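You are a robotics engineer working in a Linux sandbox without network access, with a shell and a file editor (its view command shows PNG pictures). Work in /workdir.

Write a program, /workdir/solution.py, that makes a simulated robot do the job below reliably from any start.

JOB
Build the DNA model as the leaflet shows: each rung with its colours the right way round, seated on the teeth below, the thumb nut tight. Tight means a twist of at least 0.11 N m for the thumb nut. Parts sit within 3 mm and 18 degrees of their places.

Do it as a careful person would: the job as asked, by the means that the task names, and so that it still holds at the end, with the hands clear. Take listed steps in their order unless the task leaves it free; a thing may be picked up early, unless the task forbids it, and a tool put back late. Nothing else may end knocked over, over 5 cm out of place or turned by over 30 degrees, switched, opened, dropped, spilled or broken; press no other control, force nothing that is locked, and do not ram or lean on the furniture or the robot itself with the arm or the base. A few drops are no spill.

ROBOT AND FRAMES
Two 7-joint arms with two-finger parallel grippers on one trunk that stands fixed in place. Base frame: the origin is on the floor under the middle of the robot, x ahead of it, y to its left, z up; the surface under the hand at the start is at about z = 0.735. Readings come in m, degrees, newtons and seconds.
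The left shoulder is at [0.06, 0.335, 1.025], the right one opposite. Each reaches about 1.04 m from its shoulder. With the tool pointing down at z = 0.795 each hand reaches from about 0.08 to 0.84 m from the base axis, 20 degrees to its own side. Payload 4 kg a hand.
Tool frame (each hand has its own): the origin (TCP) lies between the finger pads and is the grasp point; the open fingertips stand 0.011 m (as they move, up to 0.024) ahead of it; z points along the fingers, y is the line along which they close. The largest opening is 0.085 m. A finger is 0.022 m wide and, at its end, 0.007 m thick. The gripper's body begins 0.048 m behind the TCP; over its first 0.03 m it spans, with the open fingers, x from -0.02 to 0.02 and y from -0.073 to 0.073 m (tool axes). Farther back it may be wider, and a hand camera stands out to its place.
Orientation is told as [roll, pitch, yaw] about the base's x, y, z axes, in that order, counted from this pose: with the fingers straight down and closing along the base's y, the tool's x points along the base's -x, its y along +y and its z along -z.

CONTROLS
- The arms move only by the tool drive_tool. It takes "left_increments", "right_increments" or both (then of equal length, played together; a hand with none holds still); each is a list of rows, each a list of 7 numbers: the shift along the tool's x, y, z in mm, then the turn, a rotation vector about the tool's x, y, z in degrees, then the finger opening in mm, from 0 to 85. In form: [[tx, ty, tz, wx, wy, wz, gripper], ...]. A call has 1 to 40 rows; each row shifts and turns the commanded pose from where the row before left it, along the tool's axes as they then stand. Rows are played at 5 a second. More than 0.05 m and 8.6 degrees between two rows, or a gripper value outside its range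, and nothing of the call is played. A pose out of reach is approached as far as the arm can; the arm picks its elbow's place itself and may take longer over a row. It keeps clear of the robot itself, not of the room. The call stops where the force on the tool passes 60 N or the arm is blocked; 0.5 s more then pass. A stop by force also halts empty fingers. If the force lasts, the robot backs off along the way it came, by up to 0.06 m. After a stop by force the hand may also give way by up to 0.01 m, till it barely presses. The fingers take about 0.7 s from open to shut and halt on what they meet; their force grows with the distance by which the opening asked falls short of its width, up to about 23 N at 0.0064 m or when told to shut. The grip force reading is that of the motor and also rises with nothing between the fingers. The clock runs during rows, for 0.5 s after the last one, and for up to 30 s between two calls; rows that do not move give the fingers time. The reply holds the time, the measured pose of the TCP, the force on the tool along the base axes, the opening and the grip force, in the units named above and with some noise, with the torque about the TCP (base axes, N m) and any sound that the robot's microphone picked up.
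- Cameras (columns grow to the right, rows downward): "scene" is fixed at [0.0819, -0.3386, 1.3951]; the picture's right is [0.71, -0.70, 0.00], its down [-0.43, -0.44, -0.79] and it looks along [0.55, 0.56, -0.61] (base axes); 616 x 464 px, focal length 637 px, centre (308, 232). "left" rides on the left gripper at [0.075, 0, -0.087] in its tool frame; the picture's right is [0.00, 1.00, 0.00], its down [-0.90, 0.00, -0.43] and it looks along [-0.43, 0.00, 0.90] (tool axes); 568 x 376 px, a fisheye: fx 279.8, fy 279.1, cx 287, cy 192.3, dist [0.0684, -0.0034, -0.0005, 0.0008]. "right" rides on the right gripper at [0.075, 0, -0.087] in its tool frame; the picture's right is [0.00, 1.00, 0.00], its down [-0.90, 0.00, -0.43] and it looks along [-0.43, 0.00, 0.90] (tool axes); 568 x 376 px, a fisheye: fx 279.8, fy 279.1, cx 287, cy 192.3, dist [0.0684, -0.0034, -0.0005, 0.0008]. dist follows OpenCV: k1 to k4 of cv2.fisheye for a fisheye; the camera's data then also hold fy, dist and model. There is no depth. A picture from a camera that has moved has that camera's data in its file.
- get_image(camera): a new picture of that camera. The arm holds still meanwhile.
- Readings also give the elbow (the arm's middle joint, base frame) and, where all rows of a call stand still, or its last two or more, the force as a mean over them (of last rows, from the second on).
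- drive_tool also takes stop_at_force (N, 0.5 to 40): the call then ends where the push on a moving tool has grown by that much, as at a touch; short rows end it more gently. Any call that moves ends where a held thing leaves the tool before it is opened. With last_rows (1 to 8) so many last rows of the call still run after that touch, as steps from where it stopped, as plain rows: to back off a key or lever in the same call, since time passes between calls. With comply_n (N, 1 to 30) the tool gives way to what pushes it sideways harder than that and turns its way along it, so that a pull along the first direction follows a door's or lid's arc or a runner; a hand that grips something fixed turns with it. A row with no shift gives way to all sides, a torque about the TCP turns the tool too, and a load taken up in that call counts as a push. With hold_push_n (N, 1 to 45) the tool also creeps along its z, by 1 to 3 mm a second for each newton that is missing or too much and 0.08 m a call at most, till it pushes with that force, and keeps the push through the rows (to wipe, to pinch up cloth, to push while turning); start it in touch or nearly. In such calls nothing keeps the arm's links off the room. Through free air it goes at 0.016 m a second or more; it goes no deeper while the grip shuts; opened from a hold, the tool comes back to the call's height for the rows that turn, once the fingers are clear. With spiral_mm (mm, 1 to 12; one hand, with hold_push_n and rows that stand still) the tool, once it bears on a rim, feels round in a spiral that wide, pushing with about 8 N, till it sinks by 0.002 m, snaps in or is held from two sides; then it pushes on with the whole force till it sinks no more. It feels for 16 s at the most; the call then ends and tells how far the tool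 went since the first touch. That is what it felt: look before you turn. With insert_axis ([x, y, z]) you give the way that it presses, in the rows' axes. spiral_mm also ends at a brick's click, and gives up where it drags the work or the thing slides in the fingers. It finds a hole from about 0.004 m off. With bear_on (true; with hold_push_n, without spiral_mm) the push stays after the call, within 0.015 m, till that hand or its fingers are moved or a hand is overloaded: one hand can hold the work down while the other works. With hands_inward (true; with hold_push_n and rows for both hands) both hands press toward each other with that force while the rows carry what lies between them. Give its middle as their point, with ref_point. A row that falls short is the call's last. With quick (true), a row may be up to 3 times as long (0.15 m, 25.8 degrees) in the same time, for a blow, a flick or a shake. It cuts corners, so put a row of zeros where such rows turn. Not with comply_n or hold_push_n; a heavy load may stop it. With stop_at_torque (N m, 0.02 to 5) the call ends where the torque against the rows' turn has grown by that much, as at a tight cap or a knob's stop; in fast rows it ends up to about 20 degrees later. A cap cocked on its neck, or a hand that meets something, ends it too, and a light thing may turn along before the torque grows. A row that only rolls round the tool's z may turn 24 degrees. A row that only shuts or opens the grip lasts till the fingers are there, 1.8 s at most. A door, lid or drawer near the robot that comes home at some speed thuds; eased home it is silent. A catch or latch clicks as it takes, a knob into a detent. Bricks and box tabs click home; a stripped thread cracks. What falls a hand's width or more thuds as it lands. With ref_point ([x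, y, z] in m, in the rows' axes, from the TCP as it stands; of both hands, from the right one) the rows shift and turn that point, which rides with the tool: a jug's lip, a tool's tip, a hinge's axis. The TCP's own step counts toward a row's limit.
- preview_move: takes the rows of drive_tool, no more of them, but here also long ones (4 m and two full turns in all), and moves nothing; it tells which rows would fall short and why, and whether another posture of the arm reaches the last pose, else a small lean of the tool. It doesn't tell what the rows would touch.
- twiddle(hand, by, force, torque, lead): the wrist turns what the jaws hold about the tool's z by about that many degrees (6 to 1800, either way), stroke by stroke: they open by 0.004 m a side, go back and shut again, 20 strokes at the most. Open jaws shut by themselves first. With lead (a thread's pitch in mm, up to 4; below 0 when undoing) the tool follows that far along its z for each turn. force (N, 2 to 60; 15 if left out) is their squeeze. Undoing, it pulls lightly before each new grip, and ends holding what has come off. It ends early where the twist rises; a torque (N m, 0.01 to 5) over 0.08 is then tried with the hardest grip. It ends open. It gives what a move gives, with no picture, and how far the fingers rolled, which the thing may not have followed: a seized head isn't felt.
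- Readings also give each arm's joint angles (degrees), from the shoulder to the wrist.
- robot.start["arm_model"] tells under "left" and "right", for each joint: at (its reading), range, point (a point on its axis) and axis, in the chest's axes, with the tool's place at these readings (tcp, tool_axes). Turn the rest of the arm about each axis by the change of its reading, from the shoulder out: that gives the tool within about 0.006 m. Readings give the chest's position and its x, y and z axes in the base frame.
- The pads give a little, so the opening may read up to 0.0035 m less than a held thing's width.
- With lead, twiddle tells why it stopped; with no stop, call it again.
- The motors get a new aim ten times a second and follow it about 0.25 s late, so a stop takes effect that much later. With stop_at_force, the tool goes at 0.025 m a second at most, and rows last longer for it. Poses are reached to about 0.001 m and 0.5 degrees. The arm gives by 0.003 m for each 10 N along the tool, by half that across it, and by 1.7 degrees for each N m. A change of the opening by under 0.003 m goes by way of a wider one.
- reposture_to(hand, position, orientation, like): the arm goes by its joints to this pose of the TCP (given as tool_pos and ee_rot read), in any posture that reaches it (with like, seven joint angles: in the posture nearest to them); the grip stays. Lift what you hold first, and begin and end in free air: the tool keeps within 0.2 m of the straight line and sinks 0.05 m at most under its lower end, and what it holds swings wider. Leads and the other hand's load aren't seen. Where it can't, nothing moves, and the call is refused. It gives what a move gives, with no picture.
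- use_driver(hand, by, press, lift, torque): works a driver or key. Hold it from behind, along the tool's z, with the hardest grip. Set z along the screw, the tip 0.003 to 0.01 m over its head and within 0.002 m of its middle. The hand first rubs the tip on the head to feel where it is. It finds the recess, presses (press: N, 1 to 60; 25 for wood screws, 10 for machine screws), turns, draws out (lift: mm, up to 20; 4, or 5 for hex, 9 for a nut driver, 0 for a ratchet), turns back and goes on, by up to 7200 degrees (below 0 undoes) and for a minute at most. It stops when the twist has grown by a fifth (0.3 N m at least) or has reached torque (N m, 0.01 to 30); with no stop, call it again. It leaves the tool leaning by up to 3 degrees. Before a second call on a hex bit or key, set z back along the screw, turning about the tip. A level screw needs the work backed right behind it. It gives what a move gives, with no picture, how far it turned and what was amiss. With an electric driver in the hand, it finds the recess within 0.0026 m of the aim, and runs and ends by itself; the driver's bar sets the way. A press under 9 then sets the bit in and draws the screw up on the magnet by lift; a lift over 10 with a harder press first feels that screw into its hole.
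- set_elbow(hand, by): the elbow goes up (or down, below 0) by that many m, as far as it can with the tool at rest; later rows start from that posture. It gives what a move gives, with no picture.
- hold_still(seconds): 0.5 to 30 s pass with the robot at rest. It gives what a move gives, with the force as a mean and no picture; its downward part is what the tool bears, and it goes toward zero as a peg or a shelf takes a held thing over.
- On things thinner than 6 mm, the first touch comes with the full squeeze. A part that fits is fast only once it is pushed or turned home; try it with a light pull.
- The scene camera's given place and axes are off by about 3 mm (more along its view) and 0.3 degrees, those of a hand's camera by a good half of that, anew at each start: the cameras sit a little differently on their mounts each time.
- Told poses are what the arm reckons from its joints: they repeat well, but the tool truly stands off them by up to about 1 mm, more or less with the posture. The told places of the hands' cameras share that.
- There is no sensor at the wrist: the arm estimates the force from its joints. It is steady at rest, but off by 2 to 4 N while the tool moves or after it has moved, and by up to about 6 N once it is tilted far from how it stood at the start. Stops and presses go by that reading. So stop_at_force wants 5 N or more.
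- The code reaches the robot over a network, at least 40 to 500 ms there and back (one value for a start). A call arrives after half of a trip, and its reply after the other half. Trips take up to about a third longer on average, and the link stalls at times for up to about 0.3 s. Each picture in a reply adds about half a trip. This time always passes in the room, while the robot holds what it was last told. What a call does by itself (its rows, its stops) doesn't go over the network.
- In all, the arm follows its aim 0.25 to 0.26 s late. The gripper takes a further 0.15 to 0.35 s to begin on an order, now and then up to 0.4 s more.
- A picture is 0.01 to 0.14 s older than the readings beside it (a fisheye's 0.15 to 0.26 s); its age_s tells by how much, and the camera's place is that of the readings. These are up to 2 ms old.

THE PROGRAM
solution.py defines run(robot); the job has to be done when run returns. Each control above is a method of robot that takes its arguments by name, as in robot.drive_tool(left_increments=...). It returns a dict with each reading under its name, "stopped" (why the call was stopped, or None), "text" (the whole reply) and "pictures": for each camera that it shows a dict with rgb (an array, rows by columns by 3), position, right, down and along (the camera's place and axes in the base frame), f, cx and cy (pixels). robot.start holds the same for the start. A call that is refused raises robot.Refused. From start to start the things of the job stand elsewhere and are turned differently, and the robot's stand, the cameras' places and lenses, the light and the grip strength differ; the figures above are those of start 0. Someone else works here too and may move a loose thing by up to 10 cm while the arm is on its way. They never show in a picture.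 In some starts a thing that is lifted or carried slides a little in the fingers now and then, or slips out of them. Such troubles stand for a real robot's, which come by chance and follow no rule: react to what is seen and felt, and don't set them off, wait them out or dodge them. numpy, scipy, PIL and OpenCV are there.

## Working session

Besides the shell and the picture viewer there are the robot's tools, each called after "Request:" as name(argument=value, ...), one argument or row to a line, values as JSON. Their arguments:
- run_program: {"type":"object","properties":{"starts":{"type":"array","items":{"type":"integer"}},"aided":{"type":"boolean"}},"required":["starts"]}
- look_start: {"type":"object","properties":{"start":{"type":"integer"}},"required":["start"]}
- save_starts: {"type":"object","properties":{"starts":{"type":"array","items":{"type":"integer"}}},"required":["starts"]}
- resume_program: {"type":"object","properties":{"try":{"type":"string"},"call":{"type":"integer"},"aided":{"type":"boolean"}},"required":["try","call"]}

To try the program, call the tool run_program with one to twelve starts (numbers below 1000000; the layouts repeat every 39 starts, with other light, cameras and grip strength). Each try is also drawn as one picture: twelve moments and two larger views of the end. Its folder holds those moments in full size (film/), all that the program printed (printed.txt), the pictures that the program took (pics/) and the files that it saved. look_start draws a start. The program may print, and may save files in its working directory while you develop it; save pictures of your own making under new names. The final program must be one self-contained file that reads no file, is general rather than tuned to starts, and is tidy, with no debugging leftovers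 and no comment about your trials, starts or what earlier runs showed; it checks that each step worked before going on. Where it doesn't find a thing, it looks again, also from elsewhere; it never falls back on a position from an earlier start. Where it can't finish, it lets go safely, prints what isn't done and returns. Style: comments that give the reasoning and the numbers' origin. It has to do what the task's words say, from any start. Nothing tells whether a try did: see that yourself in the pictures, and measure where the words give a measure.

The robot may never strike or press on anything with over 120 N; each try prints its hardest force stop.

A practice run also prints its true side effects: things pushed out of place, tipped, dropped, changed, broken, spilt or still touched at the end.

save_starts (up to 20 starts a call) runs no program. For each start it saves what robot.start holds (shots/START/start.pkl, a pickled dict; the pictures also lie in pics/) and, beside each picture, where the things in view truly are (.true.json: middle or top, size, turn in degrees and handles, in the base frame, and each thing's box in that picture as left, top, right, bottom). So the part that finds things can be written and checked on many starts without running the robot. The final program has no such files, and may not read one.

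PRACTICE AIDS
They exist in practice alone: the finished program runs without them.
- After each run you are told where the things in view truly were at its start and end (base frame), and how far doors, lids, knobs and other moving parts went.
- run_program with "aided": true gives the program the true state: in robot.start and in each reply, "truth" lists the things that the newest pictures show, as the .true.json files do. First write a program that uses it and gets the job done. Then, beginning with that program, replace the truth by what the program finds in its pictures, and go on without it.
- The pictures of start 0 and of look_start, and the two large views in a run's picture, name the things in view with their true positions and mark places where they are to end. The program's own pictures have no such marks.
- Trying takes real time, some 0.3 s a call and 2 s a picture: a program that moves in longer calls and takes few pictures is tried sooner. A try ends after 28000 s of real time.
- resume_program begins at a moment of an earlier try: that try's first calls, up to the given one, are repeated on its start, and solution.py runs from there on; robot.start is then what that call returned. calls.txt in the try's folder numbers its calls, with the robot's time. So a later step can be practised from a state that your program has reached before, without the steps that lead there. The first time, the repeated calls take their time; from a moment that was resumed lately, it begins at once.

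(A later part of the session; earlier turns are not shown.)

```bash
cd /workdir; awk '/=== step 11/{p=1} p' runs/029_start328/log.txt | cut -c1-200 | head -70
```

```text
1839.3 === step 11 round 0 cpu 173
1867.8 park left True [-106.9   29.3  -93.3  104.    29.8   79.4  123. ]
1879.1 survey 202 [505.9, 207.0, 735.0, 0.0, 0.0, 74.8] n
1879.1 way left direct 0.02 [695.7, -147.1, 742.2, 0.9, 1.4, 0.0] [-11.2, -0.0, 22.2, 180.0, 36.0, 180.0]
1890.4 park right True [ -83.6   54.7 -123.4  112.1   43.8  101.1   77.3]
1900.9 examine 204 nut [696.5, -145.7, 745.9, 17.1, 6.2, 61.9] 0 0.84 [0.8 1.4 3.7] TRUE thumb nut d=[-0.5, 0.3, -0.1] yaw -158.0 tilt 18
1900.9 way right FERRY 0.5 [696.5, -145.7, 745.9, 17.1, 6.2, 61.9] [-7.9, 7.9, 22.2, 180.0, 36.0, 135.0]
1910.8 park left True [-106.3   19.4  -81.2  104.3   19.6   73.4  104.6]
1922.5 examine 206 nut [696.2, -146.5, 744.9, 16.6, 6.1, 61.9] 0 0.83 [-0.3 -0.8 -1.1] TRUE thumb nut d=[-0.8, -0.5, -1.1] yaw -158.0 tilt 18
1922.5 grip False [-7.9, 7.9, 22.2, 180.0, 36.0, 135.0]
1929.4 closed 0.03 30.9 [ 1.  -0.5  0.6]
1932.2 set down [376.0, 50.0, 742.2, 0.0, 0.0, 180.0] [383.9, 42.1, 764.4, 180.0, 36.0, -45.0]
1932.2 carry low
1944.7 stopped right stopped in row 2 (right hand): the held thing left the tool; the commanded pose is now the measured one [395.8, 4.7, 855.4, -178.1, 25.2, -36.1] [ 1.2 -3.   1. ]
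1944.7 SETBACK the right arm was stopped: stopped in row 2 (right hand): the held thing left the tool; the commanded pose is now the measured one
1952.1 park right True [-58.7  -3.6 -29.2 113.   -2.1  70.3 -55.2]
1952.1 === step 11 round 1 cpu 182
1966.9 park left True [-105.8   32.5  -96.1  103.9   32.6   81.4  119.3]
1982.0 survey 212 [505.9, 207.2, 735.0, 0.0, 0.0, 74.9] n
1982.0 way left direct 0.8 [377.5, 12.8, 741.9, -0.6, 0.7, 0.0] [0.0, 0.0, 20.3, 180.0, 0.0, 0.0]
1993.2 park right True [ -83.8   54.3 -123.5  112.3   43.8  100.7   76.2]
2009.0 examine 214 nut [380.1, 14.5, 741.3, 0.4, 0.4, 0.0] 0 0.88 [ 2.6  1.7 -0.6] TRUE thumb nut d=[1.1, 0.5, -0.7] yaw 117.0 tilt 180
2009.0 grip True [0.0, 0.0, 20.3, 180.0, 0.0, 0.0]
2017.2 closed 0.03 30.6 [ 1.7  1.6 -1.1]
2019.8 carry high
2035.1 in hand 216 [-0.4, 0.1, -0.7, -1.0, -0.7, 0.0] 0.97 TRUE thumb nut d=[1.2, -0.7, 0.7] yaw 87.0 tilt 180
2035.1 rod 216 [507.8, 207.3, 734.6, -0.1, -0.1, 75.3] 0.72 [507.1 207.1 948.2] 0.51
2041.5 poke [0. 0. 0.] [-0.1  0.  -7.1] [ 0.5 -0.1 -0.1]
2044.5 === step 11 round 2 cpu 189
2064.4 park left True [-105.    34.9  -98.2  103.8   34.7   83.3  116.5]
2075.7 survey 222 [505.7, 207.1, 735.0, 0.0, 0.0, 74.5] 
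2086.4 park right True [ -83.6   55.1 -123.5  112.3   43.9  101.    77.1]
2098.4 rod 224 [507.8, 207.2, 734.6, 0.0, -0.1, 75.5] 0.75 [508.1 206.8 948.1] 0.62
2098.4 nut 224 [507.6, 206.6, 942.3, 0.0, 0.0, 0.0] 0.85 gap -0.4 [('helix', [0.507, 0.207, 0.842], 73.0), ('green', [0.506, 0.207, 0.926], 61.0), ('thumb', [0.507, 0.207, 0.942], 85.0)]
2106.0 closed 0.03 31.0 [-0.7  0.7  0.6]
2108.8 carry high
2112.6 meet [-0.0, 5.5, 22.5, 180.0, 18.0, 90.0] [('left', [386.0, 57.1, 1050.0, 90.0, 0.0, 0.0]), ('right', [386.0, 14.2, 1055.5, -180.0, -72.0, 90.0])]
2134.8 met [array([-50.9,  70. , -73.5, 128.1, -60.3,  30.1,  57.5]), array([-40.5,  65.6, -93. , 123.1,  20.3,  11.4,  49.6])] [3.2, 0.5, -4.2] [1.4, -2.8, -0.6]
2136.8 closed 0.03 30.8 [-1.3 -3.1  0. ]
2148.9 park left True [-102.2   12.4  -69.5  104.4   11.9   71.3   72.3]
2148.9 set down [376.0, 50.0, 742.2, 0.0, 0.0, 0.0] [376.0, 55.5, 764.7, 180.0, 18.0, 90.0]
2148.9 carry low
2160.3 down [-0.5, 0.6, -0.7, 0.0, 0.3, -0.2] [1.6 0.2 1.7]
2163.7 === step 11 round 3 cpu 200
2172.6 park right True [-42.3  -3.8 -14.9 113.1  -0.8  70.5  37.3]
2188.2 park left True [-104.7   36.7 -100.1  103.9   36.2   84.5  114.5]
2201.7 survey 231 [506.1, 207.0, 735.0, 0.0, 0.0, 75.0] n
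2201.7 way left direct 0.8 [375.0, 46.5, 743.5, 0.4, 0.2, 0.0] [0.0, 0.0, 20.3, 180.0, 0.0, 0.0]
2213.8 park right True [ -97.4   37.6 -112.3  112.2   34.5   85.   107.1]
2228.2 examine 233 nut [378.1, 50.0, 741.3, 0.1, -0.9, -0.1] 0 0.93 [ 3.1  3.5 -2.2] TRUE thumb nut d=[1.1, -0.0, -0.7] yaw -105.0 tilt 0
2228.2 grip True [0.0, 0.0, 20.3, 180.0, 0.0, 0.0]
2236.5 closed 0.0 25.4 [ 0.   1.9 -0.8]
2236.5 SETBACK the fingers closed on nothing
2244.6 park left True [-70.3   5.2 -29.9 104.7   3.   70.9 -61.5]
2244.6 === step 11 round 4 cpu 208
2264.8 park left True [-103.5   40.3 -103.2  104.1   38.9   87.1  110.7]
2275.6 survey 239 [505.9, 207.2, 735.0, 0.0, 0.0, 74.4] n
2275.6 way left direct 0.8 [304.7, 93.3, 742.5, -0.6, 0.1, 0.0] [9.7, -5.6, 22.2, 180.0, 36.0, -30.0]
2288.6 park right True [ -96.2   38.3 -112.   111.5   34.9   86.1  105.8]
2300.7 examine 241 nut [307.0, 95.1, 741.4, -0.9, -1.6, 0.0] 0 0.86 [ 2.3  1.8 -1.1] TRUE thumb nut d=[1.0, 0.1, -0.6] yaw -103.0 tilt 0
2300.7 grip True [9.7, -5.6, 22.2, 180.0, 36.0, -30.0]
2308.9 closed 0.0292 30.6 [-1.3 -1.   1.3]
2311.9 carry high
2319.3 stopped left stopped in row 14 (left hand): the held thing left the tool; the commanded pose is now the measured one [386.9, 456.4, 1029.4, 180.0, 0.0, 7.1] [ 0.8  1.2 -0.6]
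2319.3 SETBACK the left arm was stopped: stopped in row 14 (left hand): the held thing left the tool; the commanded pose is now the measured one
2322.2 park left True [-92.2   8.1 -54.9 104.5   6.8  70.6  21.4]
2322.2 === step 11 round 5 cpu 217
2339.3 park left True [-101.8   43.7 -105.8  104.4   41.7   89.7  106.9]
2350.0 survey 247 [505.7, 207.2, 735.0, 0.0, 0.0, 74.3] n
2350.0 SETBACK no hand can get at the next part
```

```bash
cd /workdir && for s in 350 337 335 333 325 318 320 322 327 331 345; do echo "=== $s"; grep -E "SETBACK" runs/029_start$s/log.txt | cut -c1-100;  grep -E "base merit|hold base" runs/029_start$s/log.txt | cut -c1-120; grep -E " stroke " runs/029_start$s/log.txt | awk '{printf "%s%s ", $3, ($4=="True"?"!":"")}'; echo; grep -E " stroke .* True" runs/029_start$s/log.txt | cut -c1-140; grep -E "nut [0-9]+ " runs/029_start$s/log.txt | python -c "
import sys,re
for l in sys.stdin:
    m=re.search(r'\] ([0-9.]+) gap (\S+) (\[.*)',l)
    if not m: continue
    T=eval(m.group(3)); st=[t for t in T if t[0]=='helix']; n=[t for t in T if t[0]=='thumb']
    print('(f%s g%s st%s rel%s)'%(m.group(1),m.group(2),st and st[0][2], st and n and (n[0][2]-st[0][2])%360),end=' ')
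print()"; done
```

```text
=== 350
1622.9 base merit 0.7521 r 0.044 gap 0.0083
1638.7 hold base [515.3, 64.5, 775.6, 180.0, 54.0, -160.0] [-0.5  0.2  2. ] [-3.7 -7.6 19.4]
140 140 140 140 140 140 140 140 140 140 140 140 140 140 140 92 18 3! 2! 1! 
1891.6 stroke 3 True [572.6, 85.5, 962.3, -179.7, 0.1, 28.3] 0.0291 [ 2.1 -0.2  0. ] 0.1 -66.1 [2.1, -3.0, 18.8]
1913.0 stroke 2 True [572.1, 85.5, 962.4, 179.9, 0.2, 28.3] 0.0291 [1.3 1.  0.4] 0.04 -66.0 [1.3, -3.5, 20.3]
1934.7 stroke 1 True [572.7, 85.8, 963.8, -179.8, 0.2, 29.2] 0.0297 [-0.4  0.4 -1.8] 0.14 -66.8 [1.1, -3.1, 21.0]
(f0.96 g6.9 st-66.0 rel340.0) (f0.9 g7.5 st-66.0 rel340.0) (f0.88 g4.3 st-68.0 rel220.0) (f0.83 g1.5 st-68.0 rel100.0) (f0.82 g0.3 st-68.0 rel289.0) (f0.87 g0.5 st-68.0 rel290.0) (f0.87 g0.6 st-68.0 rel287.0) 
=== 337
1135.2 SETBACK a part is no longer where it was
1280.7 base merit 0.7458 r 0.056 gap 0.0101
1298.9 hold base [464.1, 22.6, 777.4, 180.0, 45.0, -70.0] [ 0.2 -0.5  2.8] [-5.8 -6.5 19.7]
40 140 45 140 140 36 43 140 140 78 27 23 78 140 39 94 140 140 140 140 106 132 34 50 9 1! 1! 1! 
1600.3 stroke 1 True [440.6, 84.6, 961.9, -179.9, 0.0, 0.3] 0.0291 [-1.5 -1.1  0. ] 0.37 -46.9 [-4.1, -3.5, 19.4]
1617.8 stroke 1 True [440.6, 84.5, 962.6, -179.9, -0.2, -0.0] 0.0291 [-1.9 -0.9 -0.2] 0.35 -46.4 [-4.3, -3.1, 18.9]
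1637.6 stroke 1 True [440.6, 85.2, 962.4, -179.9, 0.1, 0.1] 0.0291 [ 2.2 -0.7 -0.7] 0.05 -45.8 [-5.1, -4.2, 19.0]
(f0.88 g7.4 st39.0 rel181.0) (f0.9 g8.0 st39.0 rel181.0) (f0.89 g5.9 st39.0 rel1.0) (f0.89 g4.8 st40.0 rel269.0) (f0.89 g2.3 st40.0 rel2.0) (f0.85 g0.6 st40.0 rel128.0) (f0.84 g0.3 st40.0 rel124.0) (f0.88 g0.2 st40.0 rel124.0) (f0.9 g0.2 st40.0 rel124.0) 
=== 335
 745.8 SETBACK the left arm was stopped: stopped in row 30 (left hand): the held thing left the tool
 892.1 SETBACK the left arm was stopped: stopped in row 10 (left hand): the held thing left the tool
1273.9 SETBACK the left arm was stopped: stopped in row 12 (left hand): the held thing left the tool
2048.5 SETBACK the left arm fell short
2076.9 SETBACK the rung is not on the rod
2151.1 SETBACK the left arm was stopped: stopped in row 15 (left hand): the held thing left the tool
2469.3 SETBACK the right arm was stopped: stopped in row 12 (right hand): the held thing left the to
2859.1 base merit 0.845 r 0.05 gap 0.0107
2874.4 hold base [650.8, 205.0, 776.7, 180.0, 54.0, -160.0] [0.1 0.3 0.5] [-7.1 -5.9 20.9]
140 140 140 140 140 140 140 140 141 140 140 140 140 140 140 101 1! 1! 5! 
3102.2 stroke 1 True [710.6, 228.0, 963.0, -179.6, -0.2, 30.3] 0.03 [ 1.  -0.1  0.5] 0.27 -47.3 [-3.6, 0.6, 19.7]
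3120.2 stroke 1 True [712.3, 229.1, 963.5, 179.7, 0.3, 30.4] 0.0295 [-3.5 -3.3 -1.1] 0.31 -46.8 [-3.7, 0.5, 19.9]
3138.9 stroke 5 True [711.0, 228.4, 964.4, 180.0, -0.1, 26.2] 0.0293 [ 0.9 -2.4 -0.3] 0.46 -42.6 [-4.5, -0.5, 19.6]
(f0.89 g7.1 st124.0 rel205.0) (f0.91 g7.4 st124.0 rel205.0) (f0.93 g4.6 st123.0 rel84.0) (f0.92 g2.5 st124.0 rel316.0) (f0.89 g0.2 st124.0 rel148.0) (f0.93 g0.9 st124.0 rel136.0) (f0.91 g0.6 st124.0 rel130.0) 
=== 333
 343.6 SETBACK the right arm was stopped: stopped in row 23 (right hand): the held thing left the to
 942.4 SETBACK the right arm was stopped: stopped in row 20 (right hand): the held thing left the to
1749.2 base merit 0.89 r 0.044 gap 0.009
1769.3 hold base [477.2, 211.2, 778.3, 180.0, 45.0, -70.0] [ 1.  -0.2  1.7] [-3.6 -5.5 20.4]
140 140 34 140 140 73 34 140 140 120 140 55 140 132 140 81 140 140 124 17 8 2! 8 1! 1! 3! 
2028.7 stroke 2 True [459.7, 261.3, 962.5, 180.0, 0.1, 29.6] 0.0292 [ 1.   1.5 -0.8] 0.66 -49.6 [-0.5, -3.7, 19.5]
2051.5 stroke 1 True [459.6, 261.6, 962.9, 179.8, -0.3, 30.2] 0.0292 [ 2.6 -0.3  0. ] 0.51 -49.9 [-1.5, -3.9, 19.2]
2069.4 stroke 1 True [459.3, 261.3, 962.8, -179.9, -0.1, 30.3] 0.0292 [-1.7 -0.4 -0.5] 0.54 -50.1 [-1.2, -3.8, 20.0]
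2087.2 stroke 3 True [460.7, 262.1, 962.7, 179.8, -0.1, 29.2] 0.0292 [ 0.   0.5 -0.6] 0.81 -47.2 [-4.1, -3.9, 19.9]
(f0.91 g6.5 st157.0 rel220.0) (f0.9 g7.1 st157.0 rel220.0) (f0.91 g5.3 st156.0 rel275.0) (f0.96 g3.0 st156.0 rel4.0) (f0.93 g0.1 st156.0 rel311.0) (f0.92 g0.0 st156.0 rel162.0) (f0.94 g-0.4 st156.0 rel162.0) (f0.9 g-0.0 st156.0 rel162.0) (f0.91 g-0.1 st156.0 rel161.0) 
=== 325
 411.7 SETBACK the fingers closed on nothing
1242.8 SETBACK the right arm was stopped: stopped in row 40 (right hand): the held thing left the to
1608.7 SETBACK the left arm was stopped: stopped in row 19 (left hand): the held thing left the tool
1811.3 SETBACK the right arm was stopped: stopped in row 7 (right hand): the held thing left the too
2226.2 base merit 0.7595 r 0.05 gap 0.0092
2242.3 hold base [469.1, 60.7, 779.3, 180.0, 36.0, -160.0] [-0.6  0.1  1.5] [-3.9 -6.8 19.2]
140 122 43 140 140 140 66 141 140 79 61 22 140 140 140 140 140 40 140 63 9 2! 1! 0! 
2537.1 stroke 2 True [521.9, 80.3, 962.9, -179.8, -0.1, -1.7] 0.0291 [0.1 1.2 0.5] 0.34 -42.8 [-2.2, -3.5, 20.7]
2557.9 stroke 1 True [522.4, 80.3, 963.6, 180.0, 0.1, 0.3] 0.0291 [-1.7  1.7  1.7] 0.51 -44.1 [-1.9, -2.5, 20.2]
2578.7 stroke 0 True [523.7, 79.6, 964.3, -179.6, 0.2, 0.5] 0.0291 [ 0.2 -0.8 -0.6] 0.43 -43.9 [-3.4, -2.0, 21.4]
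(f0.88 g7.6 st-117.0 rel343.0) (f0.86 g7.3 st-117.0 rel343.0) (f0.88 g5.1 st-117.0 rel333.0) (f0.85 g3.5 st-117.0 rel180.0) (f0.95 g0.7 st-119.0 rel151.0) (f0.91 g0.2 st-119.0 rel285.0) (f0.84 g0.5 st-119.0 rel283.0) (f0.88 g0.3 st-119.0 rel283.0) 
=== 318
1595.6 base merit 0.7903 r 0.056 gap 0.0103
1615.1 hold base [622.9, 27.9, 777.4, 180.0, 45.0, -90.0] [ 0.2 -0.1  1.8] [-5.5 -2.2 20.4]
140 140 140 140 140 140 140 140 140 140 140 140 140 140 140 42 10 8! 1! 0! 
1853.4 stroke 8 True [622.1, 95.7, 962.3, 180.0, -0.2, 22.4] 0.0297 [ 1.2 -0.1 -0.5] 0.28 -56.7 [-2.9, 2.6, 19.4]
1872.3 stroke 1 True [622.8, 95.8, 963.3, 179.9, -0.5, 30.4] 0.03 [-0.9  1.2 -1.7] 0.25 -64.0 [-2.7, 2.6, 19.3]
1891.3 stroke 0 True [621.9, 95.6, 962.4, 179.8, -0.4, 30.3] 0.03 [0.7 2.1 0.5] 0.2 -63.6 [-2.6, 2.8, 19.3]
(f0.94 g7.3 st-171.0 rel111.0) (f0.93 g7.9 st-171.0 rel111.0) (f0.97 g5.5 st-171.0 rel342.0) (f0.93 g1.8 st-171.0 rel213.0) (f0.96 g0.6 st-171.0 rel111.0) (f0.93 g1.4 st-171.0 rel111.0) (f0.94 g1.4 st-172.0 rel112.0) 
=== 320
1065.5 SETBACK the fingers closed on nothing
1300.3 SETBACK the right arm was stopped: stopped in row 10 (right hand): the held thing left the to
1899.0 base merit 0.8343 r 0.05 gap 0.0095
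1918.3 hold base [680.4, 78.6, 778.5, 180.0, 45.0, -90.0] [ 0.6 -0.5  0.5] [-8.3 -5.9 20.5]
140 140 140 140 140 140 141 140 140 140 140 140 140 140 140 65 14 14 18 15 17 16 17 21 20 2! 19 1! 2! 10 21 5! 6! 3! 
2223.5 stroke 2 True [688.6, 143.4, 961.6, -179.9, 0.2, 28.0] 0.0296 [-3.2  2.1  1.2] 0.13 -51.5 [-4.0, -1.4, 19.6]
2248.6 stroke 1 True [688.1, 142.6, 961.9, -179.8, -0.1, 29.2] 0.0296 [-3.1  1.1  1.9] 0.09 -52.2 [-4.6, 1.1, 20.7]
2268.2 stroke 2 True [690.0, 143.4, 963.6, -179.7, 0.0, 28.3] 0.0296 [-4.3  0.8 -0.3] -0.01 -50.7 [-4.9, -1.3, 20.5]
2299.3 stroke 5 True [689.5, 142.9, 962.3, -179.9, -0.2, 25.5] 0.0296 [-3.5  0.6  3.1] -0.05 -47.6 [-5.3, 1.1, 20.2]
2318.6 stroke 6 True [691.0, 143.4, 963.9, -179.8, 0.1, 24.2] 0.0292 [-4.   1.  -0.1] -0.01 -45.8 [-3.8, 1.3, 21.1]
2337.6 stroke 3 True [690.2, 143.5, 963.7, -179.6, -0.2, 26.7] 0.0296 [-3.9  3.2  0.9] -0.02 -48.5 [-4.4, 1.1, 19.9]
(f0.89 g7.3 st-12.0 rel301.0) (f0.9 g7.4 st-12.0 rel301.0) (f0.89 g4.8 st-15.0 rel181.0) (f0.85 g2.5 st-15.0 rel59.0) (f0.87 g0.1 st-18.0 rel301.0) (f0.77 g-0.6 st-21.0 rel303.0) (f0.88 g0.8 st-21.0 rel299.0) (f0.88 g0.6 st-23.0 rel299.0) (f0.88 g0.7 st-23.0 rel299.0) (f0.91 g0.9 st-23.0 rel299.0) (f0.9 g0.7 st-23.0 rel298.0) (f0.93 g0.5 st-23.0 rel297.0) 
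=== 322
1507.9 base merit 0.87 r 0.05 gap 0.0128
1528.3 hold base [564.7, 140.7, 777.7, 180.0, 45.0, -70.0] [ 0.2 -0.   1.7] [-3.9 -5.8 21. ]
140 140 140 140 140 140 140 140 140 140 140 140 140 140 140 137 42 10 3! 6! 
1783.0 stroke 3 True [544.8, 196.1, 963.0, -179.9, 0.2, 27.5] 0.029 [0.5 0.4 0. ] 0.2 -57.5 [-1.8, -3.3, 20.1]
1802.8 stroke 6 True [545.2, 196.7, 962.3, 180.0, -0.6, 24.0] 0.029 [ 2.6 -0.8  0.4] 0.13 -54.9 [-2.0, -2.6, 20.2]
(f0.91 g7.0 st160.0 rel23.0) (f0.94 g7.3 st160.0 rel23.0) (f0.96 g4.9 st160.0 rel263.0) (f0.93 g1.7 st160.0 rel140.0) (f0.93 g-0.0 st160.0 rel259.0) (f0.92 g0.1 st160.0 rel244.0) (f0.96 g-0.5 st160.0 rel240.0) 
=== 327
  87.2 SETBACK the part has slid in the fingers
 944.7 SETBACK the part has slid in the fingers
1351.5 base merit 0.679 r 0.056 gap 0.0093
1365.8 hold base [449.9, 114.7, 779.0, 180.0, 36.0, -150.0] [-0.3  0.3  1.2] [-3.4 -7.4 21.2]
140 140 140 141 140 140 140 140 141 141 140 140 140 140 140 41 7! 1! 0! 
1588.2 stroke 7 True [503.6, 146.9, 963.0, -179.8, -0.1, -6.5] 0.0294 [-1.5  1.1 -1.1] 0.27 -37.1 [-2.7, -1.7, 20.1]
1605.8 stroke 1 True [504.3, 144.1, 963.6, 179.7, -0.1, 0.1] 0.0301 [-0.3 -2.3 -1.4] 0.39 -42.1 [-2.5, -1.0, 19.9]
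1623.0 stroke 0 True [504.4, 143.5, 961.9, -179.6, 0.1, 0.5] 0.0301 [-2.5  1.6 -2. ] 0.53 -42.8 [-3.8, -1.8, 20.2]
(f0.91 g7.4 st-113.0 rel53.0) (f0.86 g7.2 st-113.0 rel53.0) (f0.86 g4.7 st-113.0 rel285.0) (f0.88 g1.9 st-112.0 rel158.0) (f0.84 g1.0 st-112.0 rel53.0) (f0.85 g-0.4 st-115.0 rel52.0) (f0.85 g1.0 st-115.0 rel52.0) 
=== 331
  75.1 SETBACK the left arm was stopped: stopped in row 1 (left hand): the held thing left the tool;
 786.1 SETBACK the left arm was stopped: stopped in row 23 (left hand): the held thing left the tool
 812.5 SETBACK the rung is not on the rod
1100.7 SETBACK the left arm was stopped: stopped in row 7 (left hand): the held thing left the tool;
1292.6 SETBACK the left arm was stopped: stopped in row 2 (left hand): the held thing left the tool;
1366.4 SETBACK the fingers closed on nothing
1887.2 base merit 0.82 r 0.05 gap 0.0104
1905.7 hold base [459.1, 155.0, 777.5, 180.0, 45.0, -50.0] [0.5 0.2 2. ] [-1.9 -5.2 19.4]
140 140 140 140 140 42 18 128 140 82 27 140 140 140 140 140 140 140 57 7! 2! 1! 
2154.0 stroke 7 True [421.8, 201.7, 962.0, 179.7, -0.0, -6.9] 0.03 [ 0.9 -3.4 -0.7] 0.12 -30.6 [-0.9, -3.0, 19.9]
2171.7 stroke 2 True [421.2, 201.2, 961.8, -179.8, -0.3, -1.8] 0.0293 [-0.7 -1.2 -1.2] 0.32 -35.0 [-0.9, -3.7, 20.9]
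2188.8 stroke 1 True [421.5, 201.3, 961.6, -179.9, -0.1, -0.7] 0.03 [ 0.7 -0.5 -0.8] 0.42 -35.0 [-1.1, -3.5, 19.8]
(f0.89 g7.1 st-168.0 rel40.0) (f0.86 g7.2 st-168.0 rel40.0) (f0.91 g5.4 st-168.0 rel18.0) (f0.85 g3.6 st-169.0 rel204.0) (f0.87 g0.7 st-169.0 rel82.0) (f0.86 g0.6 st-169.0 rel8.0) (f0.9 g0.1 st-169.0 rel359.0) (f0.92 g0.5 st-169.0 rel350.0) 
=== 345
1550.9 base merit 0.5596 r 0.044 gap 0.0044
1571.2 hold base [552.3, -18.3, 778.9, 180.0, 45.0, -90.0] [-0.6 -0.1  0.8] [-2.  -3.8 19.7]
140 140 140 140 140 140 140 140 140 140 140 140 140 140 140 72 26 15 7! 4! 
1838.8 stroke 7 True [553.3, 36.5, 964.5, 180.0, 0.1, -6.5] 0.0299 [ 3.2 -0.1  2.7] 0.18 -40.8 [-4.0, -2.6, 20.8]
1858.4 stroke 4 True [553.0, 36.5, 962.2, 180.0, 0.2, -3.1] 0.0296 [6.3 0.6 2.8] 0.18 -43.3 [-1.7, -2.1, 19.8]
(f0.83 g7.4 st-57.0 rel221.0) (f0.79 g7.7 st-57.0 rel221.0) (f0.9 g4.2 st-58.0 rel98.0) (f0.83 g1.2 st-58.0 rel341.0) (f0.86 g-0.2 st-58.0 rel176.0) (f0.83 g-0.1 st-58.0 rel169.0) (f0.87 g-0.1 st-59.0 rel168.0) 
```

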